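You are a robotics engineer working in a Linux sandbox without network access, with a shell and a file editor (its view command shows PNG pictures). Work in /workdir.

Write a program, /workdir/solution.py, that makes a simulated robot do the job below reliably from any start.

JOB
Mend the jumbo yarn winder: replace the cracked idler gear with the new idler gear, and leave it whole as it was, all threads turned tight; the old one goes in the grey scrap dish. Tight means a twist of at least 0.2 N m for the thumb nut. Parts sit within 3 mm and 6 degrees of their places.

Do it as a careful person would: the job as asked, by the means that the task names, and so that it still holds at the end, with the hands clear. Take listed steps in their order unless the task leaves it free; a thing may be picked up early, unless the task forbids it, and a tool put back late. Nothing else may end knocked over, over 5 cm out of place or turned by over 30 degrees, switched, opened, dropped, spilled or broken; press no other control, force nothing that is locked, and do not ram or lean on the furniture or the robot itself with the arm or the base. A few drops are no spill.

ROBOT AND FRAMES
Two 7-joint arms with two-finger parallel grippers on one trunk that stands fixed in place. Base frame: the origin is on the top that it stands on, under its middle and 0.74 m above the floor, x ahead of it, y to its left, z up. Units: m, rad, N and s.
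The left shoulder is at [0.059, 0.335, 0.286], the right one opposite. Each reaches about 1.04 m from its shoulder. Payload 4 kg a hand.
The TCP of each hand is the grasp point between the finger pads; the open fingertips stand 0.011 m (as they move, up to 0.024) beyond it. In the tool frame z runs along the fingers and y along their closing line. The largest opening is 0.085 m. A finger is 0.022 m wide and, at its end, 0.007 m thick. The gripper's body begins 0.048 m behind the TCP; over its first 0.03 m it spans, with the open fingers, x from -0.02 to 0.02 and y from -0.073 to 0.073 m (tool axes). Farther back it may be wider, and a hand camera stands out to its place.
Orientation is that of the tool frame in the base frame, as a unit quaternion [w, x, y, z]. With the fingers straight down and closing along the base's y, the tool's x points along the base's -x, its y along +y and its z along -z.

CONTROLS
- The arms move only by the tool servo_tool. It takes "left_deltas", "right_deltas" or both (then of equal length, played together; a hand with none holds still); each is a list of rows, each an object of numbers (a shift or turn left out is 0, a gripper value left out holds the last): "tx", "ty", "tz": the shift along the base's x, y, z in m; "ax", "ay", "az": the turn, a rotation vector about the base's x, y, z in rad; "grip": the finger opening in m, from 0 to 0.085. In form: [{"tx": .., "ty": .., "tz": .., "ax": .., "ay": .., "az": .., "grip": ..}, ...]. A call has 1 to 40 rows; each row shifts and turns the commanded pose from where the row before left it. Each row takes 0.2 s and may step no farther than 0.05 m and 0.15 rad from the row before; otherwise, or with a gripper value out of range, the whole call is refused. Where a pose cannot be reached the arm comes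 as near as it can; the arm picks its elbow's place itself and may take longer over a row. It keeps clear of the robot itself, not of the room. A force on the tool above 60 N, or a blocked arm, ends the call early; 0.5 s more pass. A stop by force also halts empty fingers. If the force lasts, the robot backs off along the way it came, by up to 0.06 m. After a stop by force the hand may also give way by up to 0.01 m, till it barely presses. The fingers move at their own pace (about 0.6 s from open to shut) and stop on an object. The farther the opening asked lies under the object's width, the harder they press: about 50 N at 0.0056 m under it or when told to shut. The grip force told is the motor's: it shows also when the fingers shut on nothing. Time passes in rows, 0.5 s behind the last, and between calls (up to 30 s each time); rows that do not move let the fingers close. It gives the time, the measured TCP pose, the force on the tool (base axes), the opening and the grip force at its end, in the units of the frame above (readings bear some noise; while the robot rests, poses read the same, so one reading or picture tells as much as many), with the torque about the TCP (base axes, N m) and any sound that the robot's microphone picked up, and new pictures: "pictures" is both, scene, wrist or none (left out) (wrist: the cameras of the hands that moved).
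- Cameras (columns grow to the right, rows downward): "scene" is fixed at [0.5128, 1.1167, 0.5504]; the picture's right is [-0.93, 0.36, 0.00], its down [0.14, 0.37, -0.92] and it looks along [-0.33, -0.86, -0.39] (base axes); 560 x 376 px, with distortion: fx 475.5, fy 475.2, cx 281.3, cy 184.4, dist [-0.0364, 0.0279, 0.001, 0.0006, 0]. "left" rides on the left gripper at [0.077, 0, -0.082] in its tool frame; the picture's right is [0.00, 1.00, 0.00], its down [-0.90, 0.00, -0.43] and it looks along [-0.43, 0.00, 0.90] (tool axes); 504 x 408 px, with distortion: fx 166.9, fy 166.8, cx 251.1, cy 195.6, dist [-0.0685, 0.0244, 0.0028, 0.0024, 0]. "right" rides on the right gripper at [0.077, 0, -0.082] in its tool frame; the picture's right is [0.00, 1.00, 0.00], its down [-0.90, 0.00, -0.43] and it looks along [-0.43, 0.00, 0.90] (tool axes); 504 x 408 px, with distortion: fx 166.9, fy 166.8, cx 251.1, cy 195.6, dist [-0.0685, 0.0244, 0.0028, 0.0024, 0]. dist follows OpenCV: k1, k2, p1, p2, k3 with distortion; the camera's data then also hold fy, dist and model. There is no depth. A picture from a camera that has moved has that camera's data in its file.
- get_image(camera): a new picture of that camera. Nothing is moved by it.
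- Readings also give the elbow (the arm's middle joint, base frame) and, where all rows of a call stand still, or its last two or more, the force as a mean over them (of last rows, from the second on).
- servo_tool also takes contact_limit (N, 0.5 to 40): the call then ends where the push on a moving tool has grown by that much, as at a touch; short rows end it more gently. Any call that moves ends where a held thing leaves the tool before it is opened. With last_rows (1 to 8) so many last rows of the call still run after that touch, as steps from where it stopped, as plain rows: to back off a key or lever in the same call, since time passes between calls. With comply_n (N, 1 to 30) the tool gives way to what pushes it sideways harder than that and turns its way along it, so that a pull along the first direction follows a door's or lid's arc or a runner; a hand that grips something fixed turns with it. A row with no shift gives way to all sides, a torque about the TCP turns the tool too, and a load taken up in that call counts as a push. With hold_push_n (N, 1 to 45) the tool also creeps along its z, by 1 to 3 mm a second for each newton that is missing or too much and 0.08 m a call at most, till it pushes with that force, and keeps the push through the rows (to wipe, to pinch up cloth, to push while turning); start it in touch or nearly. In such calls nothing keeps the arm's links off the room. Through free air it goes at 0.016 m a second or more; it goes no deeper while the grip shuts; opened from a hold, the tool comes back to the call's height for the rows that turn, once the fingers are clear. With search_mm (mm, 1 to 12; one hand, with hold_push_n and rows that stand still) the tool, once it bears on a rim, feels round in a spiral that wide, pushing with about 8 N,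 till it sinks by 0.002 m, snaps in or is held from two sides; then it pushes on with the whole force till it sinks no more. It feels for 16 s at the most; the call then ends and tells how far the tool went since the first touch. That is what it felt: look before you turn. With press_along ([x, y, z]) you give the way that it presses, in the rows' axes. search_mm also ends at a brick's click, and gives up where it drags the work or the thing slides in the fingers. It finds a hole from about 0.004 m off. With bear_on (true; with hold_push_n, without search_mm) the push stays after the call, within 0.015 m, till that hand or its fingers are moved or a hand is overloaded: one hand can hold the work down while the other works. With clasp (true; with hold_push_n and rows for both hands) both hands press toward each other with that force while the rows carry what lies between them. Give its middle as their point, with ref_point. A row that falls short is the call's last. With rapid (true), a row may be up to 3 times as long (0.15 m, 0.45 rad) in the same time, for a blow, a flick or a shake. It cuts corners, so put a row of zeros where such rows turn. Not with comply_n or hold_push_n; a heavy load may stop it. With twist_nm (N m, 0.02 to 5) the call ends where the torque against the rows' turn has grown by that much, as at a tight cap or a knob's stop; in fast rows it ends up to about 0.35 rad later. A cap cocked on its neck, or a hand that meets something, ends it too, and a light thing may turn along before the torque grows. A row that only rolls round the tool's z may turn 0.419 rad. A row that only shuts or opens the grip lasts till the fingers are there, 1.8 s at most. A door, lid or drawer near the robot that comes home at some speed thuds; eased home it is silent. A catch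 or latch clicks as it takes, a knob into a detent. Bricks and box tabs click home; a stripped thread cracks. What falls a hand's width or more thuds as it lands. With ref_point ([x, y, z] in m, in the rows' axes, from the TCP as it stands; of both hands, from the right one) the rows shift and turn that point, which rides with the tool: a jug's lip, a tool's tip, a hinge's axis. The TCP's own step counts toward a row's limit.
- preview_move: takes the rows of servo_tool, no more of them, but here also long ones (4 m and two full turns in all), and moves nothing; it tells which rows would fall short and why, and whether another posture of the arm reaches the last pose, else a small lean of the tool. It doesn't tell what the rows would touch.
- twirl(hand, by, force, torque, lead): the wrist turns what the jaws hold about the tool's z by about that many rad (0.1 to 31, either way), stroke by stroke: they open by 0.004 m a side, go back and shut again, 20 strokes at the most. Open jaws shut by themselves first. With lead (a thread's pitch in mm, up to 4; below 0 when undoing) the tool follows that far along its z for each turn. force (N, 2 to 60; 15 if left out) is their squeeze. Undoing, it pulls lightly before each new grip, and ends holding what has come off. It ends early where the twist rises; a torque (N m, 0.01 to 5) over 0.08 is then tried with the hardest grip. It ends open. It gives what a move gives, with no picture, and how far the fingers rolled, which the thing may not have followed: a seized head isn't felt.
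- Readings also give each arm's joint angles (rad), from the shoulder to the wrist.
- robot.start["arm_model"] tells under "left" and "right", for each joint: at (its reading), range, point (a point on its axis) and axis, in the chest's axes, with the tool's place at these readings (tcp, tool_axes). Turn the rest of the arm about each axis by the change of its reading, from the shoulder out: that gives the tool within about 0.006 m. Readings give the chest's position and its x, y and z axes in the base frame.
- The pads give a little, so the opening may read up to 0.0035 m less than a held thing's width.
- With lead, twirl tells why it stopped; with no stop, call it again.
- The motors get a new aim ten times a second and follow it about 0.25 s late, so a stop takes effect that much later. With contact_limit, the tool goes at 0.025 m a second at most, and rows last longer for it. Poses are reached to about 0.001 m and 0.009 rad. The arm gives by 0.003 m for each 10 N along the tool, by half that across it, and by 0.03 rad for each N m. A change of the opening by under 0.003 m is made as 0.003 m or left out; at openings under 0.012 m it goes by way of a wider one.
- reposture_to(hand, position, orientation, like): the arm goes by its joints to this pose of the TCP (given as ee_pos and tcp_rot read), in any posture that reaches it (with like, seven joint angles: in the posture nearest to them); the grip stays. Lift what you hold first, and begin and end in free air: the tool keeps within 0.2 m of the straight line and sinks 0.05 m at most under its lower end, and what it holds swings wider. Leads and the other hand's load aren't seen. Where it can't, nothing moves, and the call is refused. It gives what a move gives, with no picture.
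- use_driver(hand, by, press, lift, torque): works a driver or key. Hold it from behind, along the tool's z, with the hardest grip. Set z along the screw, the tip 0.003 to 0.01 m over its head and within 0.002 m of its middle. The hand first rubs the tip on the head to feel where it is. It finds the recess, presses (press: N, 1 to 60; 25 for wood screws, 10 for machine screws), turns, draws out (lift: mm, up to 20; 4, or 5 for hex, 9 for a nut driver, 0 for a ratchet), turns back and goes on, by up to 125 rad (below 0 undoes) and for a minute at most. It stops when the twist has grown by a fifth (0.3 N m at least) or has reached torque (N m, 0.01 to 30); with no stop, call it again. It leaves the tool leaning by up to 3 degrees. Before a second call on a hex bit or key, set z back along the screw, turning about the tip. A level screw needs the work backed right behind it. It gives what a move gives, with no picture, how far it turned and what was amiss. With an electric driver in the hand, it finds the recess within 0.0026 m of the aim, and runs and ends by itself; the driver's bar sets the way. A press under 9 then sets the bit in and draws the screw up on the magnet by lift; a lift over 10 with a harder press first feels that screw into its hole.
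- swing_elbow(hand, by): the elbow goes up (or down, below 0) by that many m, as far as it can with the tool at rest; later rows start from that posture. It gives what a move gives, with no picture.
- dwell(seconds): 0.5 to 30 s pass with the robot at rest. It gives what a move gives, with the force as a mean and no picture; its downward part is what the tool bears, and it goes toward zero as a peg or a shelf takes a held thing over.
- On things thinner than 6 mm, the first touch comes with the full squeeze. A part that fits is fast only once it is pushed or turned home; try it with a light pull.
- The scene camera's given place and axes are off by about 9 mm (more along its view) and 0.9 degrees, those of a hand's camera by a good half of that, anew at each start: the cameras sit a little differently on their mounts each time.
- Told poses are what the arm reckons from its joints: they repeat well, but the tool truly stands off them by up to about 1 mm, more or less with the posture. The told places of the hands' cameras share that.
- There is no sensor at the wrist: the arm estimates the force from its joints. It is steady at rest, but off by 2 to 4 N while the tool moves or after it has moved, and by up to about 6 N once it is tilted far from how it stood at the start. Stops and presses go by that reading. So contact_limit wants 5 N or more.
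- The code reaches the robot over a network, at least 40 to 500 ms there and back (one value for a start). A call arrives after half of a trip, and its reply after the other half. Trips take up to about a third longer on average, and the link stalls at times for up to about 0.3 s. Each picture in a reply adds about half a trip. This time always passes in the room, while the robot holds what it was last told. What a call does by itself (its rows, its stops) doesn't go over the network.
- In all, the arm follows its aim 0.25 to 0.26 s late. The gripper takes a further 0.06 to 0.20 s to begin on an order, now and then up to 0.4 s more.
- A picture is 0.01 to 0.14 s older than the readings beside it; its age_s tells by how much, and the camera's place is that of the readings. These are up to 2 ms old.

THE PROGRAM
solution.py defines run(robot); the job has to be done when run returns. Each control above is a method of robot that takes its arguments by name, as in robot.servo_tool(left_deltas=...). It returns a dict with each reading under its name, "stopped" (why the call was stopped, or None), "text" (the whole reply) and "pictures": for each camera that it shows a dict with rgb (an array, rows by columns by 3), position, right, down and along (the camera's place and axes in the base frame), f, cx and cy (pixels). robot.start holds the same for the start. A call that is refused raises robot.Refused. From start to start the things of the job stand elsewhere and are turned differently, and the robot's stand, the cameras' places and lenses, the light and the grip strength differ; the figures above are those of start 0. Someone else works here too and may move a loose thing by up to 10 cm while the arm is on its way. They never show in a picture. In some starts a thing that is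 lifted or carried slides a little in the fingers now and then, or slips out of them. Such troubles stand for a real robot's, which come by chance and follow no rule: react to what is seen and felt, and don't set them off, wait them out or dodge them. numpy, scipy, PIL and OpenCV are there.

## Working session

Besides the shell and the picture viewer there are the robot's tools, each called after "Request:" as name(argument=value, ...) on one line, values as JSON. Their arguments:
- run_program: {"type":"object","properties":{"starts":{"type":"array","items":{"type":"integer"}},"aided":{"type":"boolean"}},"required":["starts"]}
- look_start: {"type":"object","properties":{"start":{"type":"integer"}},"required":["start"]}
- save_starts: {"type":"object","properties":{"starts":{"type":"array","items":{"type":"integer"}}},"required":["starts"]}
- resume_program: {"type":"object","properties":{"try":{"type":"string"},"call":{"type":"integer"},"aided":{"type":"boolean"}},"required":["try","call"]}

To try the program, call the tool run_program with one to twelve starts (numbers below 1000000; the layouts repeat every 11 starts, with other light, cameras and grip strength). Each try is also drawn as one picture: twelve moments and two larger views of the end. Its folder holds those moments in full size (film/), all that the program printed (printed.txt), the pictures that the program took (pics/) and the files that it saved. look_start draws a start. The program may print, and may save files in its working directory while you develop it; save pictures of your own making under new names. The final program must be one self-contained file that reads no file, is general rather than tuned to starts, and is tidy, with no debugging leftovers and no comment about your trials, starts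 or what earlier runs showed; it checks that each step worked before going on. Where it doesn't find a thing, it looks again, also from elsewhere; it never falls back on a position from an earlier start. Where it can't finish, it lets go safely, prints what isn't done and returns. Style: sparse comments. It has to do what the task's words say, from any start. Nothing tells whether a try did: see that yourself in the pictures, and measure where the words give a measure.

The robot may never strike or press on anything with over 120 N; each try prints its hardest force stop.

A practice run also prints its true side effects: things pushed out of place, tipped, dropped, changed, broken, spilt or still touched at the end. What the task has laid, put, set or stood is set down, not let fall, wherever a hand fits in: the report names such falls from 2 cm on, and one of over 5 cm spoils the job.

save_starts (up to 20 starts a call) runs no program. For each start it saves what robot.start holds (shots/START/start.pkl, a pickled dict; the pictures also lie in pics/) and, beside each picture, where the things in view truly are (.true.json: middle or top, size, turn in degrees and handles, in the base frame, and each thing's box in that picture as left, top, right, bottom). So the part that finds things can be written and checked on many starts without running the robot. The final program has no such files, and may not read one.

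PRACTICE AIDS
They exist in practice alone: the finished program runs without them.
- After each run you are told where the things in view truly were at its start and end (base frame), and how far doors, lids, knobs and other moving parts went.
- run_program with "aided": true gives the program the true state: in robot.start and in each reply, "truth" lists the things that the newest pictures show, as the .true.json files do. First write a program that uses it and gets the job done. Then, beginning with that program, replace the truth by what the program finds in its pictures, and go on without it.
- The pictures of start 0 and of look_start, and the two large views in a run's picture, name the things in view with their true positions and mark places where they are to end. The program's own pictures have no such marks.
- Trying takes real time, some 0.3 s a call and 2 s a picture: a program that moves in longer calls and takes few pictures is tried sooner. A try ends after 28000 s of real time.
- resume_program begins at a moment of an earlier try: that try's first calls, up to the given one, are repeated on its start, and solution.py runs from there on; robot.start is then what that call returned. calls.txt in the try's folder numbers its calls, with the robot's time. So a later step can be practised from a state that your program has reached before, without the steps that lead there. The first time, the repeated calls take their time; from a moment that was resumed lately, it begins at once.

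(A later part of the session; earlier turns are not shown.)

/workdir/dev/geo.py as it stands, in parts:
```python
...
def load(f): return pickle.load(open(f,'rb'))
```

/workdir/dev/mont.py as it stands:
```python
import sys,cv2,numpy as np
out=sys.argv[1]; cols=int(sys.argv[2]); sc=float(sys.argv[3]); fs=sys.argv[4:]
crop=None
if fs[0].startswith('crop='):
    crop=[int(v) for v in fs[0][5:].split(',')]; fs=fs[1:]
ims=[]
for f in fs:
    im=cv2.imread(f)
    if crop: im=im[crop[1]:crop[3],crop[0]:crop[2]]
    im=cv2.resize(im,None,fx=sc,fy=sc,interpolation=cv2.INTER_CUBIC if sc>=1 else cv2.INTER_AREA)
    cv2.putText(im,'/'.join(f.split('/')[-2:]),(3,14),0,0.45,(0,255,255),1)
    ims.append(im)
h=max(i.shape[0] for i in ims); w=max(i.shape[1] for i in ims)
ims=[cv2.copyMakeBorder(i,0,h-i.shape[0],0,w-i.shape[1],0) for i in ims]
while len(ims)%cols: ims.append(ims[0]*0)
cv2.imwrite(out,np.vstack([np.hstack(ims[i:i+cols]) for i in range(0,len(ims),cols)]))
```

```bash
cd /workdir; cat shots/5/pics/000_scene.true.json | head -150; ls shots/5/pics; cat solution.py | tail -80
```

```text
{"time_s": 0.0, "things": [{"name": "crank wheel", "centre": [0.47, 0.1, 0.054], "size": [0.127, 0.126, 0.066], "yaw": 90.0, "tilt": 0, "foot_top_z": [0.021, 0.087], "box": [239, 220, 290, 253]}, {"name": "spindle gear", "centre": [0.47, 0.233, 0.05], "size": [0.047, 0.045, 0.058], "yaw": 108.0, "tilt": 0, "foot_top_z": [0.021, 0.079]}, {"name": "idler gear", "centre": [0.422, -0.06, 0.014], "size": [0.058, 0.059, 0.028], "yaw": 81.0, "tilt": 0, "foot_top_z": [0.0, 0.028], "box": [188, 255, 214, 276]}, {"name": "gear bridge", "centre": [0.47, 0.211, 0.055], "size": [0.079, 0.128, 0.01], "yaw": 90.0, "tilt": 0, "foot_top_z": [0.05, 0.06], "box": [266, 204, 309, 225]}, {"name": "winding head",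 "centre": [0.47, 0.234, 0.125], "size": [0.092, 0.094, 0.123], "yaw": 108.0, "tilt": 0, "foot_top_z": [0.063, 0.186], "box": [281, 159, 317, 208]}, {"name": "axle cap", "centre": [0.47, 0.1, 0.051], "size": [0.016, 0.016, 0.015], "yaw": 90.0, "tilt": 0, "foot_top_z": [0.044, 0.059], "box": [261, 224, 267, 232]}, {"name": "thumb nut", "centre": [0.52, 0.187, 0.068], "size": [0.027, 0.027, 0.016], "yaw": 90.0, "tilt": 0, "foot_top_z": [0.06, 0.076], "box": [297, 210, 308, 219]}, {"name": "thumb nut", "centre": [0.42, 0.187, 0.068], "size": [0.027, 0.027, 0.016], "yaw": 90.0, "tilt": 0, "foot_top_z": [0.06, 0.076], "box": [268, 198, 278, 207]}, {"name": "cracked idler gear", "centre": [0.468, 0.187, 0.035], "size": [0.058, 0.053, 0.028], "yaw": 90.0, "tilt": 0, "foot_top_z": [0.021, 0.049], "box": [276, 218, 299, 230]}, {"name": "grey scrap dish", "top": [0.47, -0.19, 0.003], "size": [0.1, 0.1], "yaw": 90.0}, {"name": "winder leaflet", "centre": [0.199, -0.017, 0.133], "size": [0.42, 0.193, 0.265], "yaw": 102.0, "tilt": 0, "foot_top_z": [0.0, 0.265], "box": [53, 113, 237, 283]}, {"name": "grey scrap dish", "centre": [0.47, -0.19, 0.011], "size": [0.11, 0.11, 0.022], "yaw": 90.0, "tilt": 0, "foot_top_z": [0.0, 0.022], "box": [125, 276, 201, 336]}]}000_left.json
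000_left.png
000_left.true.json
000_right.json
000_right.png
000_right.true.json
000_scene.json
000_scene.png
000_scene.true.json
    for t in a.last.get('truth',[]):
        if t['name'] in names and 'centre' in t: print('    T',t['name'],t['centre'],t['size'],t['yaw'],t['tilt'],t['foot_top_z'])
def tx(a):
    L=[l for l in a.last['text'].split('\n') if not l.startswith(('left_','right_','chest','time'))]
    print('    TX',' | '.join(L))
def snapt(a,tag,*names,cam=None):
    r=a.snap(tag,cam)
    for t in r.get('truth',[]):
        if t['name'] in names and 'centre' in t: print('    T',t['name'],t['centre'],t['size'],t['yaw'],t['tilt'],t['foot_top_z'])

def roll(a,ang,dz=0,step=0.4,still=0,**k):
    n=int(np.ceil(abs(ang)/step))
    return a.rows([{'az':ang/n,'tz':dz/n}]*n+[{}]*still,**k)
def sh(a,tag=''):
    rv=Rot.from_matrix(a.R@DOWN).as_euler('xyz')
    print(tag,'t=%.1f'%a.last['time'],(a.p*1000).round(1),'e',rv.round(3),'F',a.F,'T',a.T,'w',a.w,'gf',a.last[a.h+'_grip_force'],'q7',a.q[6].round(2),'STOP' if a.last['stopped'] else '')
def near(a,name,p,tag='x'):
    r=a.snap(tag)
    L=[t for t in r.get('truth',[]) if t['name']==name and 'centre' in t]
    if L:
        t=min(L,key=lambda t:np.linalg.norm(np.array(t['centre'][:2])-p[:2])); print('    T',t['name'],t['centre'],t['yaw'],t['tilt'],t['foot_top_z']); return t

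class A2(Arm):
    # yaw is the unwrapped heading of the tool's x; the commanded pose is tracked
    def __init__(s,robot,hand,yaw=None):
        super().__init__(robot,hand); s.cp=s.p
        y=np.arctan2(s.R[1,0],s.R[0,0]); s.yaw=y if yaw is None else yaw+(y-yaw+np.pi)%(2*np.pi)-np.pi
        s.cR=s.R
    def to(s,p=None,yaw=None,step=0.04,grip=None,still=0,**k):
        p=s.cp if p is None else np.array(p,float); yaw=s.yaw if yaw is None else yaw
        d=p-s.cp; dy=yaw-s.yaw
        fix=Rot.from_matrix(Rz(s.yaw-np.pi)@DOWN@s.cR.T).as_rotvec()
        pure=np.linalg.norm(d)<0.002 and np.linalg.norm(fix)<1e-6
        n=int(max(1,np.ceil(np.linalg.norm(d)/step),np.ceil(abs(dy)/(0.4 if pure else 0.14))))
        rows=[dict(tx=d[0]/n,ty=d[1]/n,tz=d[2]/n,az=dy/n)]*n
        if np.linalg.norm(fix)>1e-6: rows=[dict(ax=fix[0],ay=fix[1],az=fix[2])]+rows
        rows=[{a:float(b) for a,b in r.items()} for r in rows]+[{}]*still
        if grip is not None: rows[0]['grip']=grip
        p0=s.cp; s.cp=p; s.yaw=yaw; s.cR=Rz(yaw-np.pi)@DOWN
        for i in range(0,len(rows),40):
            s.rows(rows[i:i+40],**k)
            if s.last['stopped']:
                u=d/max(np.linalg.norm(d),1e-9); s.cp=p0+u*((s.p-p0)@u); break
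    def by(s,*d,**k): s.to(s.cp+d,**k)

def run(robot):
    a=A2(robot,'left',np.pi+4.7)
    I=np.array([0.47,0.1865,0])
    def views(tag,c,z,yaws,off=0.03,zs=0.2):
        for i,y in enumerate(yaws):
            a.to([a.cp[0],a.cp[1],max(zs,z)]); 
            p=np.array(c)-off*np.array([np.cos(y),np.sin(y),0])
            a.to(p+[0,0,max(zs,z)],y); a.to(p+[0,0,z]); a.snap('%s%d'%(tag,i))
        a.to([a.cp[0],a.cp[1],max(zs,z)])
    Y=3*np.pi/2+0.6
    for j,(N,P) in enumerate([(I+[0.05,0,0],[0.54,0.42,0]),(I-[0.05,0,0],[0.45,0.44,0])]):
        a.to(N+[0,0,0.2],Y-2.5,grip=0.038); z=0.086
        a.to(N+[0,0,z]); sh(a,'at')
        for k in range(8):
            a.grip(0); a.by(0,0,0.0008,yaw=Y+2.5); sh(a,'out'); near(a,'thumb nut',N)
            if k==7: break
            a.grip(0.036); a.to(yaw=Y-2.5)
        a.by(0,0,0.004,step=0.001,contact_limit=10); sh(a,'pull'); near(a,'thumb nut',N,'nh%d'%j)
        a.by(0,0,0.12); a.to(np.array(P)+[0,0,0.21],Y); a.to(np.array(P)+[0,0,0.035]); a.by(0,0,-0.015,step=0.003,contact_limit=5); sh(a,'down')
        a.grip(0.04); near(a,'thumb nut',P,'np%d'%j); a.by(0,0,0.03); a.snap('nq%d'%j); a.by(0,0,0.16)
    YY=[Y-0.6-1.57,Y-0.6,Y-0.6+1.57,Y-0.6+3.14]
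    a.grip(0.085); views('nonut',I,0.11,YY)
    G=I+[0,0.031,0]
    a.to(G+[0,0,0.2],3*np.pi/2,grip=0.042); a.to(G+[0,0,0.073]); a.snap('b0'); a.grip(0); sh(a,'bridge'); a.snap('b1')
    a.by(0,0,0.035,step=0.004,contact_limit=15); sh(a,'lift'); near(a,'gear bridge',I,'b2')
    a.by(0,0,0.1); P=np.array([0.45,0.56,0]); a.to(P+[0,0,0.21]); a.to(P+[0,0,0.035]); a.by(0,0,-0.015,step=0.003,contact_limit=5); sh(a,'down')
    a.grip(0.05); near(a,'gear bridge',P,'b3'); a.by(0,0,0.03); a.snap('b4'); a.grip(0.085)
    views('bridge',P-[0,0.02,0],0.06,YY,zs=0.08)
    views('nobridge',I,0.11,YY)
    a.to(I+[0,0,0.2],3*np.pi/2,grip=0.036); a.to(I+[0,0,0.062]); a.snap('g0'); a.grip(0); sh(a,'gear'); a.snap('g1')
    a.by(0,0,0.045,step=0.004,contact_limit=15); sh(a,'lift'); near(a,'cracked idler gear',I,'g2')
    a.by(0,0,0.1); P=np.array([0.47,-0.19,0]); a.to(P+[0,0,0.21]); a.to(P+[0,0,0.055]); a.by(0,0,-0.02,step=0.003,contact_limit=5); sh(a,'down')
    a.grip(0.04); near(a,'cracked idler gear',P,'g3'); a.by(0,0,0.05); a.snap('g4'); a.grip(0.085)
    views('nogear',I,0.11,YY)
    views('new',[0.422,-0.06,0],0.06,[Y-0.6+1.57,Y-0.6+0.8],zs=0.2)
```

```bash
cd /workdir; ls runs/014_start5; cat runs/014_start5/calls.txt | tail -80; python3 dev/mont.py /tmp/m.png 3 1.0 runs/014_start5/snap_{nonut0,nonut1,nobridge0,nobridge2,nogear0,nogear1,new0,new1,b0}.png
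```

```text
calls.txt
film
film.png
pics
printed.txt
snap_b0.pkl
snap_b0.png
snap_b1.pkl
snap_b1.png
snap_b2.pkl
snap_b2.png
snap_b3.pkl
snap_b3.png
snap_b4.pkl
snap_b4.png
snap_bridge0.pkl
snap_bridge0.png
snap_bridge1.pkl
snap_bridge1.png
snap_bridge2.pkl
snap_bridge2.png
snap_bridge3.pkl
snap_bridge3.png
snap_g0.pkl
snap_g0.png
snap_g1.pkl
snap_g1.png
snap_g2.pkl
snap_g2.png
snap_g3.pkl
snap_g3.png
snap_g4.pkl
snap_g4.png
snap_new0.pkl
snap_new0.png
snap_new1.pkl
snap_new1.png
snap_nh0.pkl
snap_nh0.png
snap_nh1.pkl
snap_nh1.png
snap_nobridge0.pkl
snap_nobridge0.png
snap_nobridge1.pkl
snap_nobridge1.png
snap_nobridge2.pkl
snap_nobridge2.png
snap_nobridge3.pkl
snap_nobridge3.png
snap_nogear0.pkl
snap_nogear0.png
snap_nogear1.pkl
snap_nogear1.png
snap_nogear2.pkl
snap_nogear2.png
snap_nogear3.pkl
snap_nogear3.png
snap_nonut0.pkl
snap_nonut0.png
snap_nonut1.pkl
snap_nonut1.png
snap_nonut2.pkl
snap_nonut2.png
snap_nonut3.pkl
snap_nonut3.png
snap_np0.pkl
snap_np0.png
snap_np1.pkl
snap_np1.png
snap_nq0.pkl
snap_nq0.png
snap_nq1.pkl
snap_nq1.png
snap_x.pkl
snap_x.png
solution.py
187 352.0 s get_image
188 353.3 s servo_tool
189 353.6 s get_image
190 355.1 s servo_tool
191 356.8 s servo_tool
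192 359.9 s servo_tool
193 360.9 s servo_tool
194 361.1 s get_image
195 362.2 s servo_tool
196 365.3 s servo_tool
197 366.4 s servo_tool
198 366.7 s get_image
199 367.8 s servo_tool
200 370.9 s servo_tool
201 371.9 s servo_tool
202 372.1 s get_image
203 373.2 s servo_tool
204 376.4 s servo_tool
205 377.4 s servo_tool
206 377.7 s get_image
207 378.8 s servo_tool
208 380.1 s servo_tool
209 387.7 s servo_tool
210 389.2 s servo_tool
211 389.4 s get_image
212 390.9 s servo_tool
213 394.1 s servo_tool
214 395.4 s servo_tool
215 395.7 s get_image
216 397.3 s servo_tool
217 400.6 s servo_tool
218 402.1 s servo_tool
219 402.3 s get_image
220 403.8 s servo_tool
221 407.0 s servo_tool
222 408.3 s servo_tool
223 408.6 s get_image
224 410.1 s servo_tool
225 415.6 s servo_tool
226 417.4 s servo_tool
227 417.6 s get_image
228 419.1 s servo_tool
229 419.3 s get_image
230 422.6 s servo_tool
231 422.9 s get_image
232 424.5 s servo_tool
233 427.0 s servo_tool
234 428.4 s servo_tool
235 429.8 s servo_tool
236 431.1 s servo_tool
237 431.4 s get_image
238 432.6 s servo_tool
239 432.9 s get_image
240 434.4 s servo_tool
241 435.3 s servo_tool
242 438.5 s servo_tool
243 439.8 s servo_tool
244 440.1 s get_image
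245 441.6 s servo_tool
246 444.7 s servo_tool
247 446.8 s servo_tool
248 447.1 s get_image
249 448.6 s servo_tool
250 452.4 s servo_tool
251 453.8 s servo_tool
252 454.1 s get_image
253 455.7 s servo_tool
254 458.9 s servo_tool
255 461.1 s servo_tool
256 461.4 s get_image
257 463.6 s servo_tool
258 464.6 s servo_tool
259 467.7 s servo_tool
260 469.4 s servo_tool
261 469.7 s get_image
262 471.0 s servo_tool
263 473.1 s servo_tool
264 474.7 s servo_tool
265 474.9 s get_image
266 476.6 s servo_tool
```

View /tmp/m.png

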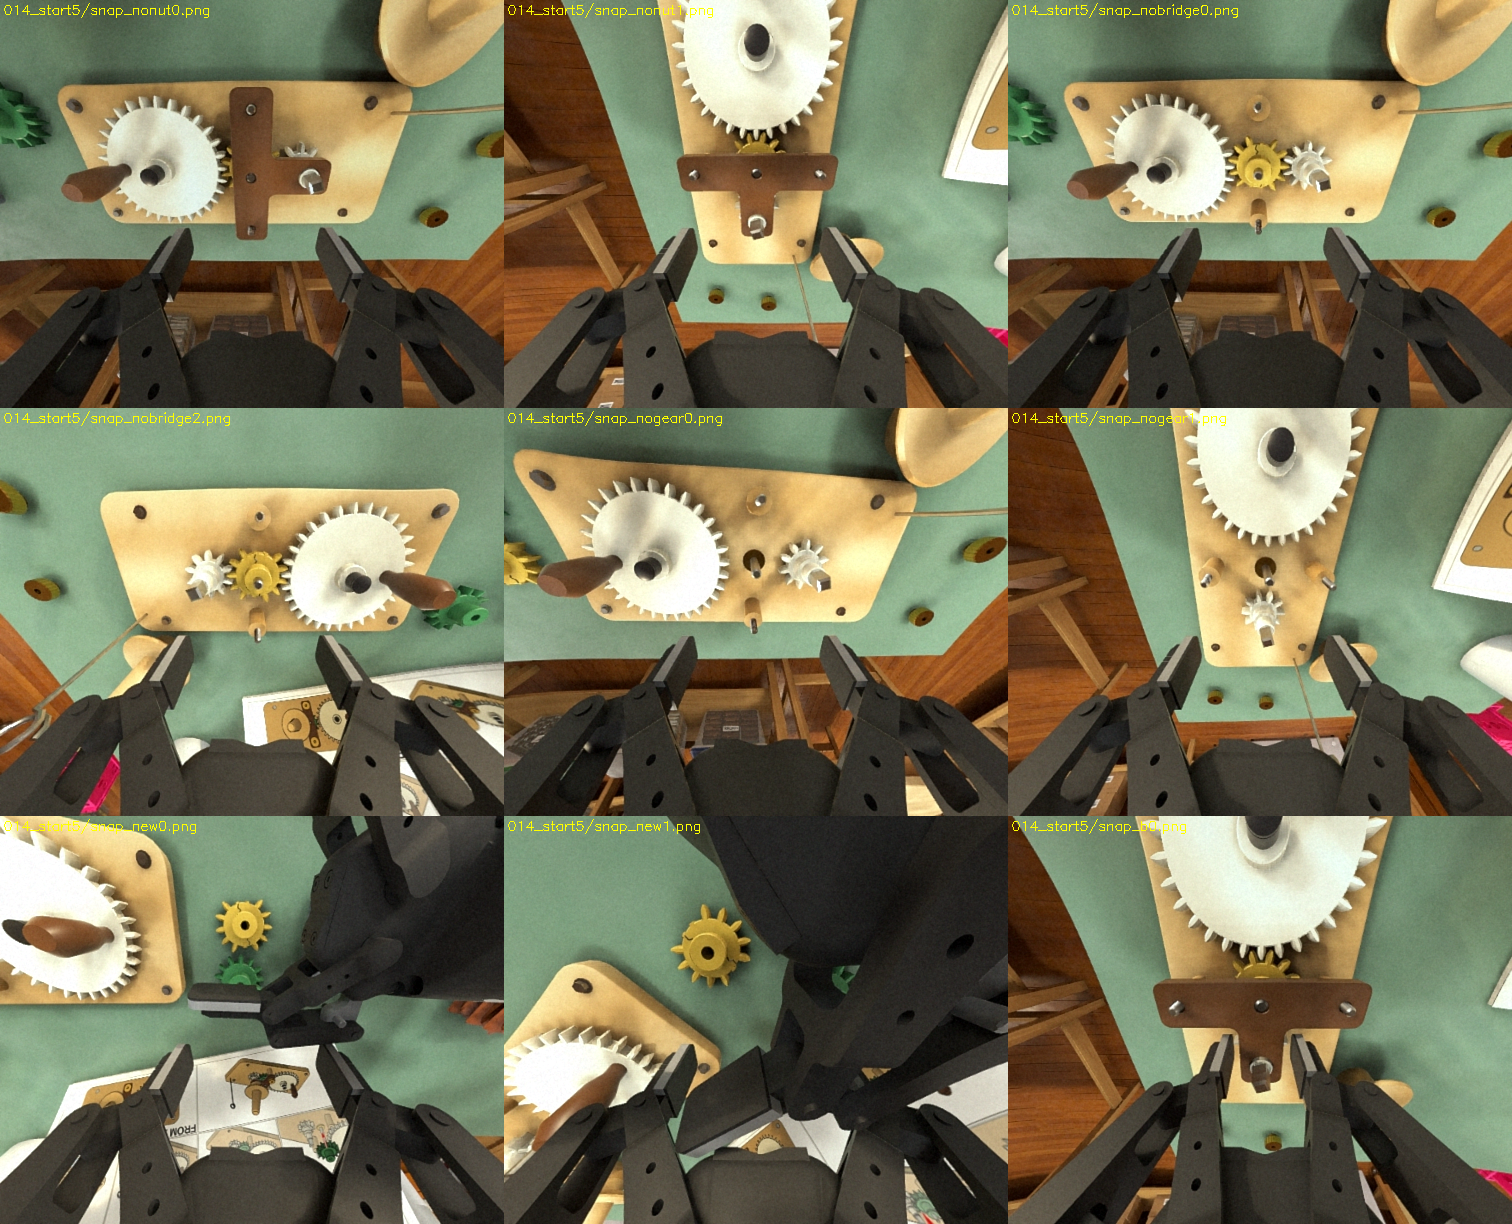

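View /workdir/start0/pics/000_scene.png

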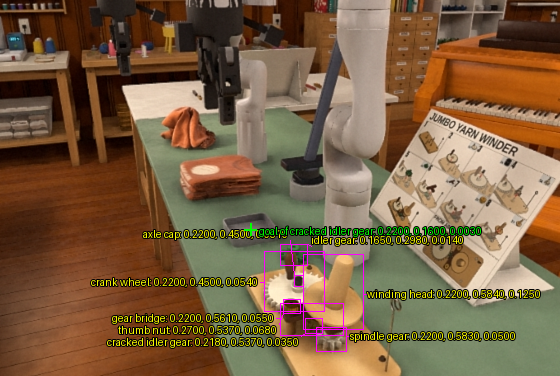

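```bash
cd /workdir; python3 dev/mont.py /tmp/m.png 3 0.9 shots/{0,1,2,3,4,5,6,7,8,9,10,31}/pics/000_scene.png; python3 dev/mont.py /tmp/m2.png 4 0.75 shots/{0,1,2,3,5,7}/pics/000_{left,right}.png
python3 - <<'E'
import pickle,numpy as np
for s in range(22):
    d=pickle.load(open(f'/workdir/shots/{s}/start.pkl','rb'))
    print(s,np.round(d['left_ee_pos'],2),np.round(d['left_tcp_rot'],2),np.round(d['right_ee_pos'],2),np.round(d['right_tcp_rot'],2),np.round(d['pictures']['scene']['position'],2),np.round(d['pictures']['scene']['f']),d['chest position'])
E
```

```text
0 [0.36 0.46 0.38] [0. 0. 1. 0.] [0.46 0.04 0.39] [ 0. -0.  1.  0.] [0.51 1.12 0.55] 476.0 [-0.0001, 0.0001, 0.2858]
1 [ 0.46 -0.05  0.42] [0. 0. 1. 0.] [ 0.29 -0.36  0.47] [ 0. -0.  1.  0.] [ 0.51 -1.06  0.56] 483.0 [0.0, 0.0, 0.2858]
2 [0.17 0.66 0.4 ] [0. 0. 1. 0.] [0.46 0.01 0.37] [0. 0. 1. 0.] [0.33 1.15 0.55] 458.0 [-0.0001, -0.0, 0.2859]
3 [0.42 0.35 0.39] [0. 0. 1. 0.] [ 0.37 -0.09  0.39] [0. 0. 1. 0.] [ 0.83 -0.69  0.43] 382.0 [0.0002, 0.0002, 0.2859]
4 [0.34 0.42 0.45] [ 0. -0.  1. -0.] [0.37 0.06 0.4 ] [0. 0. 1. 0.] [0.49 1.2  0.48] 473.0 [-0.0001, -0.0, 0.2858]
5 [0.46 0.29 0.38] [0. 0. 1. 0.] [ 0.36 -0.11  0.42] [0. 0. 1. 0.] [ 1.05 -0.49  0.54] 384.0 [0.0, -0.0001, 0.2857]
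6 [0.31 0.45 0.45] [ 0. -0.  1.  0.] [0.46 0.   0.39] [0. 0. 1. 0.] [0.63 1.45 0.59] 489.0 [0.0, 0.0002, 0.2859]
7 [0.31 0.21 0.41] [-0. -0.  1. -0.] [ 0.36 -0.1   0.44] [-0.  0.  1.  0.] [ 1.34 -0.69  0.59] 489.0 [0.0, -0.0, 0.2859]
8 [0.17 0.66 0.41] [ 0. -0.  1.  0.] [0.46 0.01 0.39] [0. 0. 1. 0.] [ 0.86 -0.66  0.53] 489.0 [-0.0, 0.0, 0.286]
9 [0.17 0.66 0.41] [0. 0. 1. 0.] [0.37 0.07 0.38] [0. 0. 1. 0.] [0.41 1.16 0.5 ] 454.0 [-0.0001, 0.0, 0.2858]
10 [0.39 0.24 0.37] [ 0.  0.  1. -0.] [ 0.46 -0.05  0.38] [0. 0. 1. 0.] [ 0.73 -0.73  0.51] 377.0 [-0.0, 0.0, 0.2859]
11 [0.34 0.42 0.45] [ 0.  0.  1. -0.] [0.37 0.06 0.47] [0. 0. 1. 0.] [ 0.29 -0.44  0.5 ] 386.0 [0.0002, 0.0, 0.2857]
12 [ 0.38 -0.    0.45] [ 0. -0.  1. -0.] [ 0.36 -0.51  0.41] [ 0. -0.  1.  0.] [ 0.53 -1.1   0.4 ] 448.0 [-0.0, 0.0001, 0.2858]
13 [0.17 0.66 0.4 ] [0. 0. 1. 0.] [0.46 0.03 0.39] [ 0. -0.  1.  0.] [ 0.84 -0.26  0.42] 481.0 [0.0001, 0.0, 0.2859]
14 [0.3  0.23 0.47] [0. 0. 1. 0.] [ 0.36 -0.1   0.37] [ 0. -0.  1.  0.] [ 0.92 -1.02  0.52] 489.0 [0.0, 0.0002, 0.2857]
15 [0.17 0.66 0.37] [0. 0. 1. 0.] [0.38 0.01 0.34] [-0.  0.  1.  0.] [0.55 1.18 0.44] 470.0 [0.0002, 0.0001, 0.2858]
16 [0.3  0.23 0.46] [0. 0. 1. 0.] [ 0.36 -0.11  0.41] [0. 0. 1. 0.] [0.91 0.73 0.43] 451.0 [0.0, -0.0, 0.286]
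17 [0.17 0.66 0.45] [0. 0. 1. 0.] [0.38 0.01 0.34] [0. 0. 1. 0.] [0.59 1.09 0.43] 444.0 [0.0, -0.0002, 0.2856]
18 [0.33 0.18 0.44] [-0. -0.  1.  0.] [ 0.36 -0.11  0.4 ] [-0. -0.  1.  0.] [0.59 0.8  0.55] 455.0 [-0.0003, 0.0001, 0.2858]
19 [0.35 0.41 0.45] [-0.  0.  1. -0.] [0.38 0.01 0.45] [0. 0. 1. 0.] [ 0.53 -0.45  0.43] 424.0 [-0.0, 0.0001, 0.2858]
20 [0.17 0.66 0.45] [0. 0. 1. 0.] [0.38 0.03 0.34] [ 0. -0.  1.  0.] [0.56 1.43 0.67] 489.0 [-0.0001, 0.0, 0.2859]
21 [0.33 0.19 0.46] [ 0. -0.  1. -0.] [ 0.37 -0.05  0.42] [0. 0. 1. 0.] [ 0.77 -0.75  0.4 ] 397.0 [-0.0001, 0.0, 0.2857]
```

View /tmp/m.png

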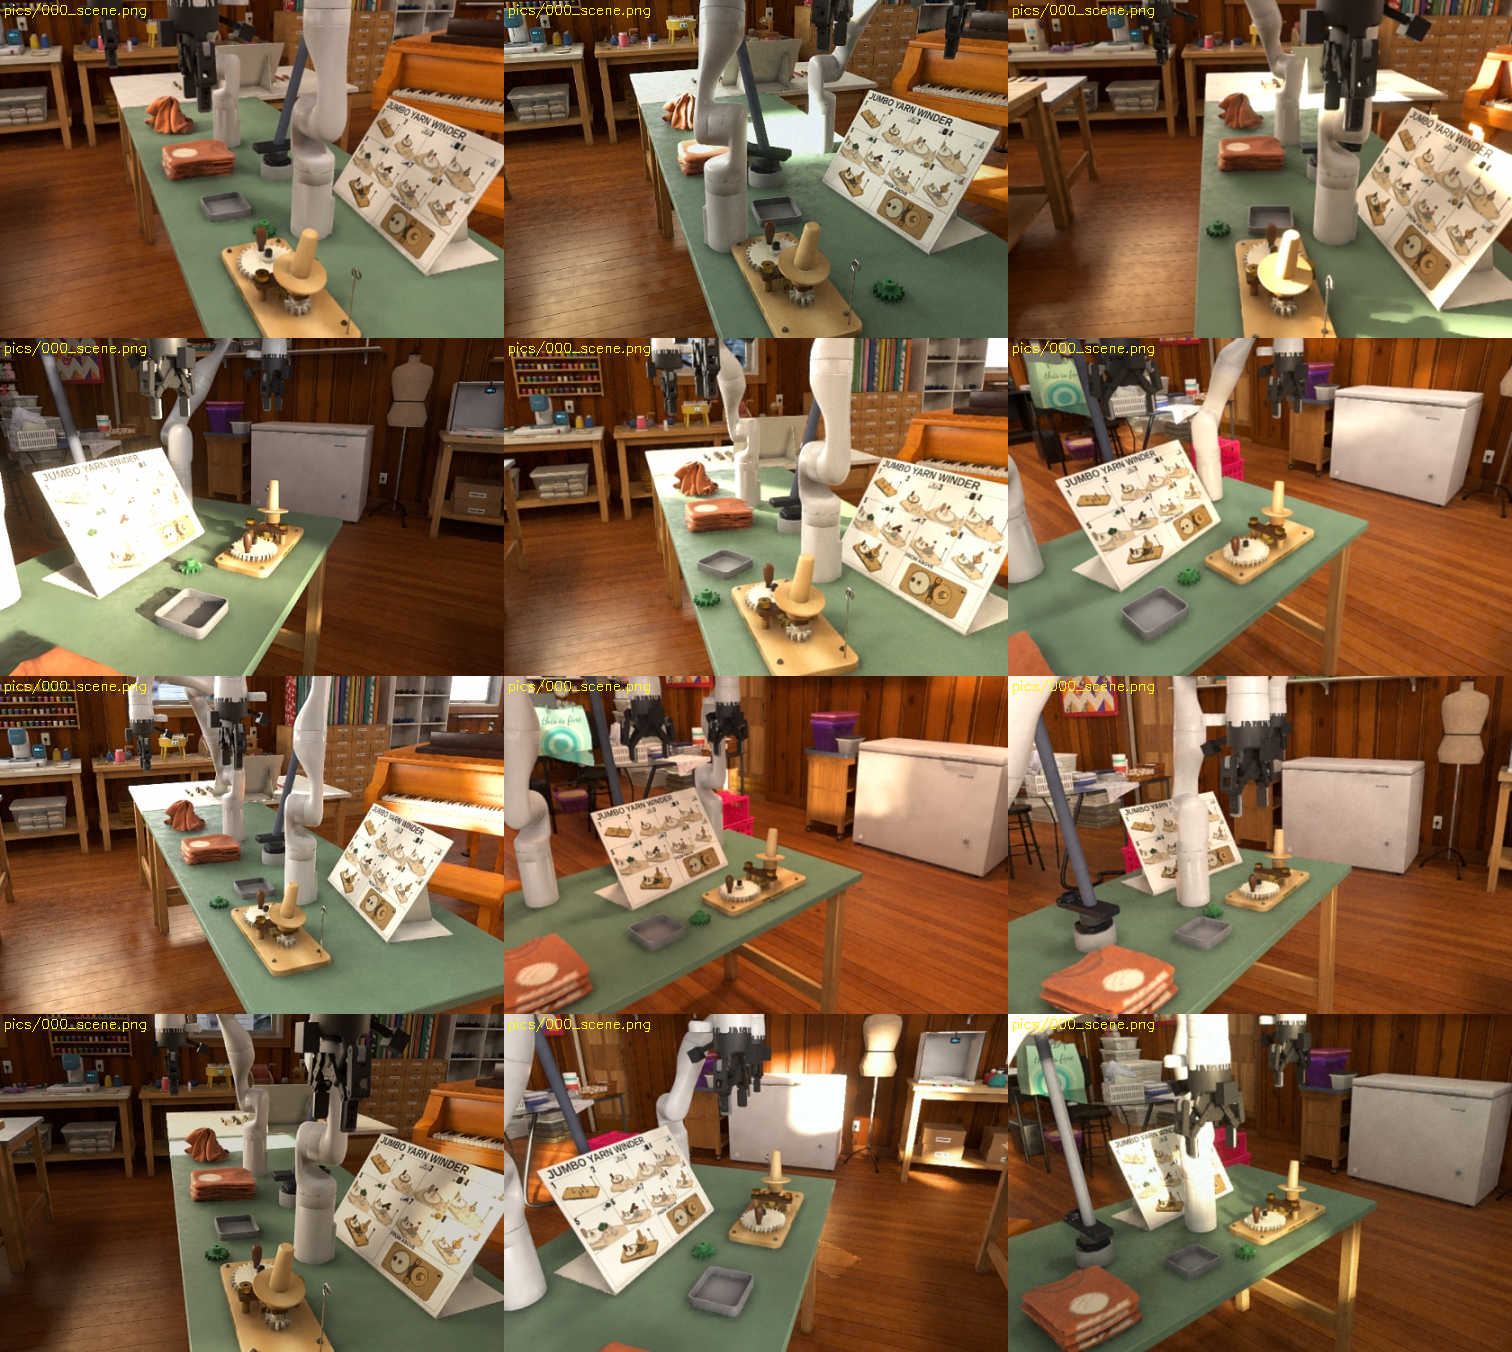

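View /tmp/m2.png

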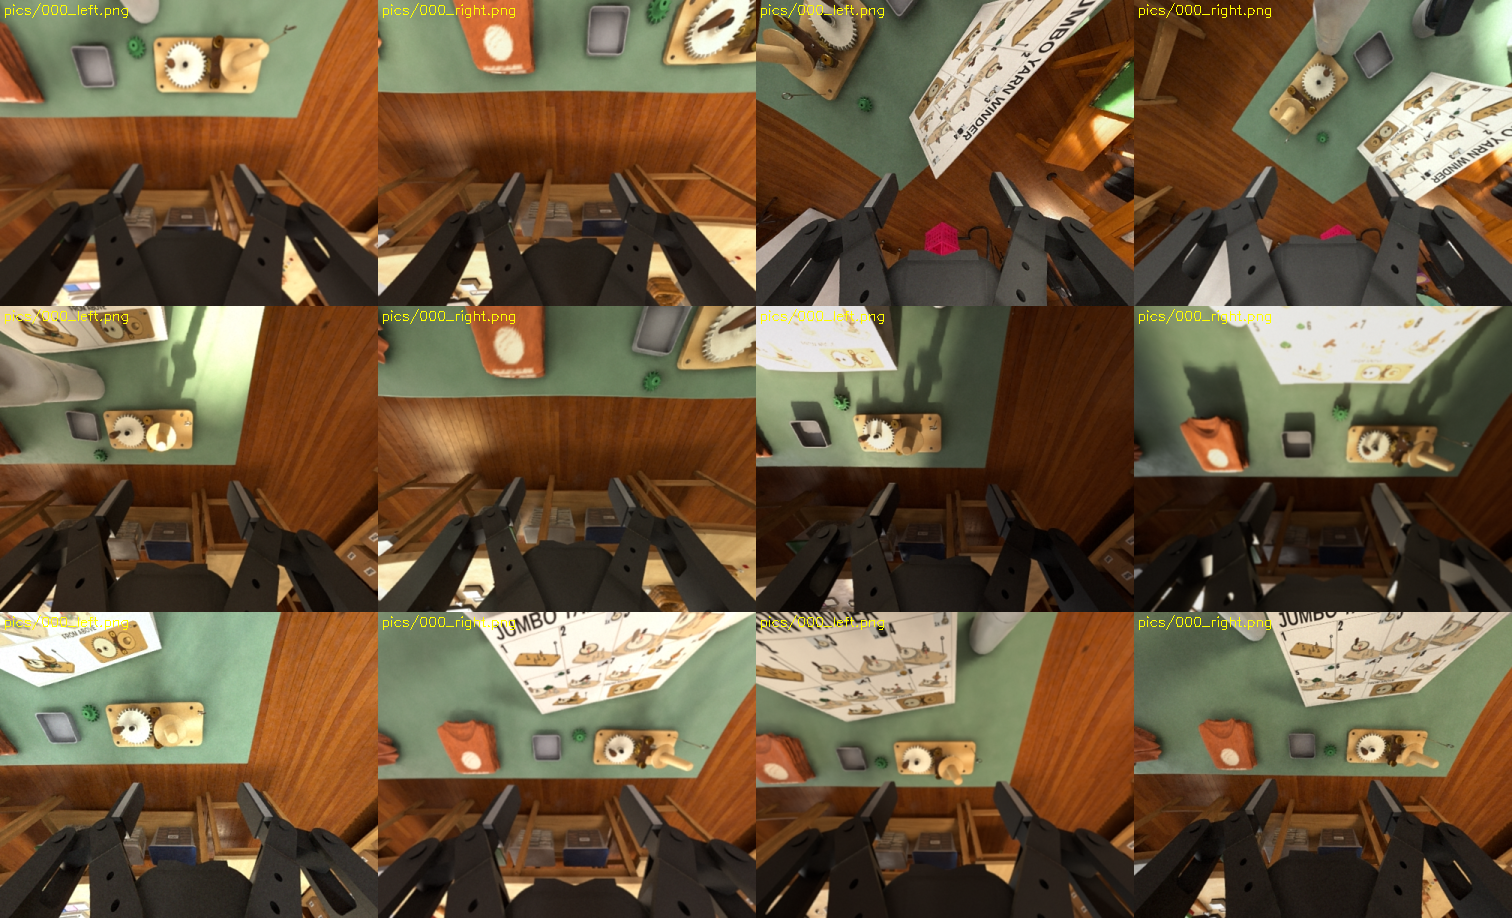

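```bash
cd /workdir; python3 dev/mont.py /tmp/m.png 2 3.6 crop=150,70,360,260 runs/014_start5/snap_{nonut0,nobridge0,nogear0,nogear1}.png; python3 dev/mont.py /tmp/m2.png 3 3 crop=170,150,336,330 runs/014_start5/snap_{nh0,np0,nq0,g1,g2,b1}.png
```

```text
(no output)
```

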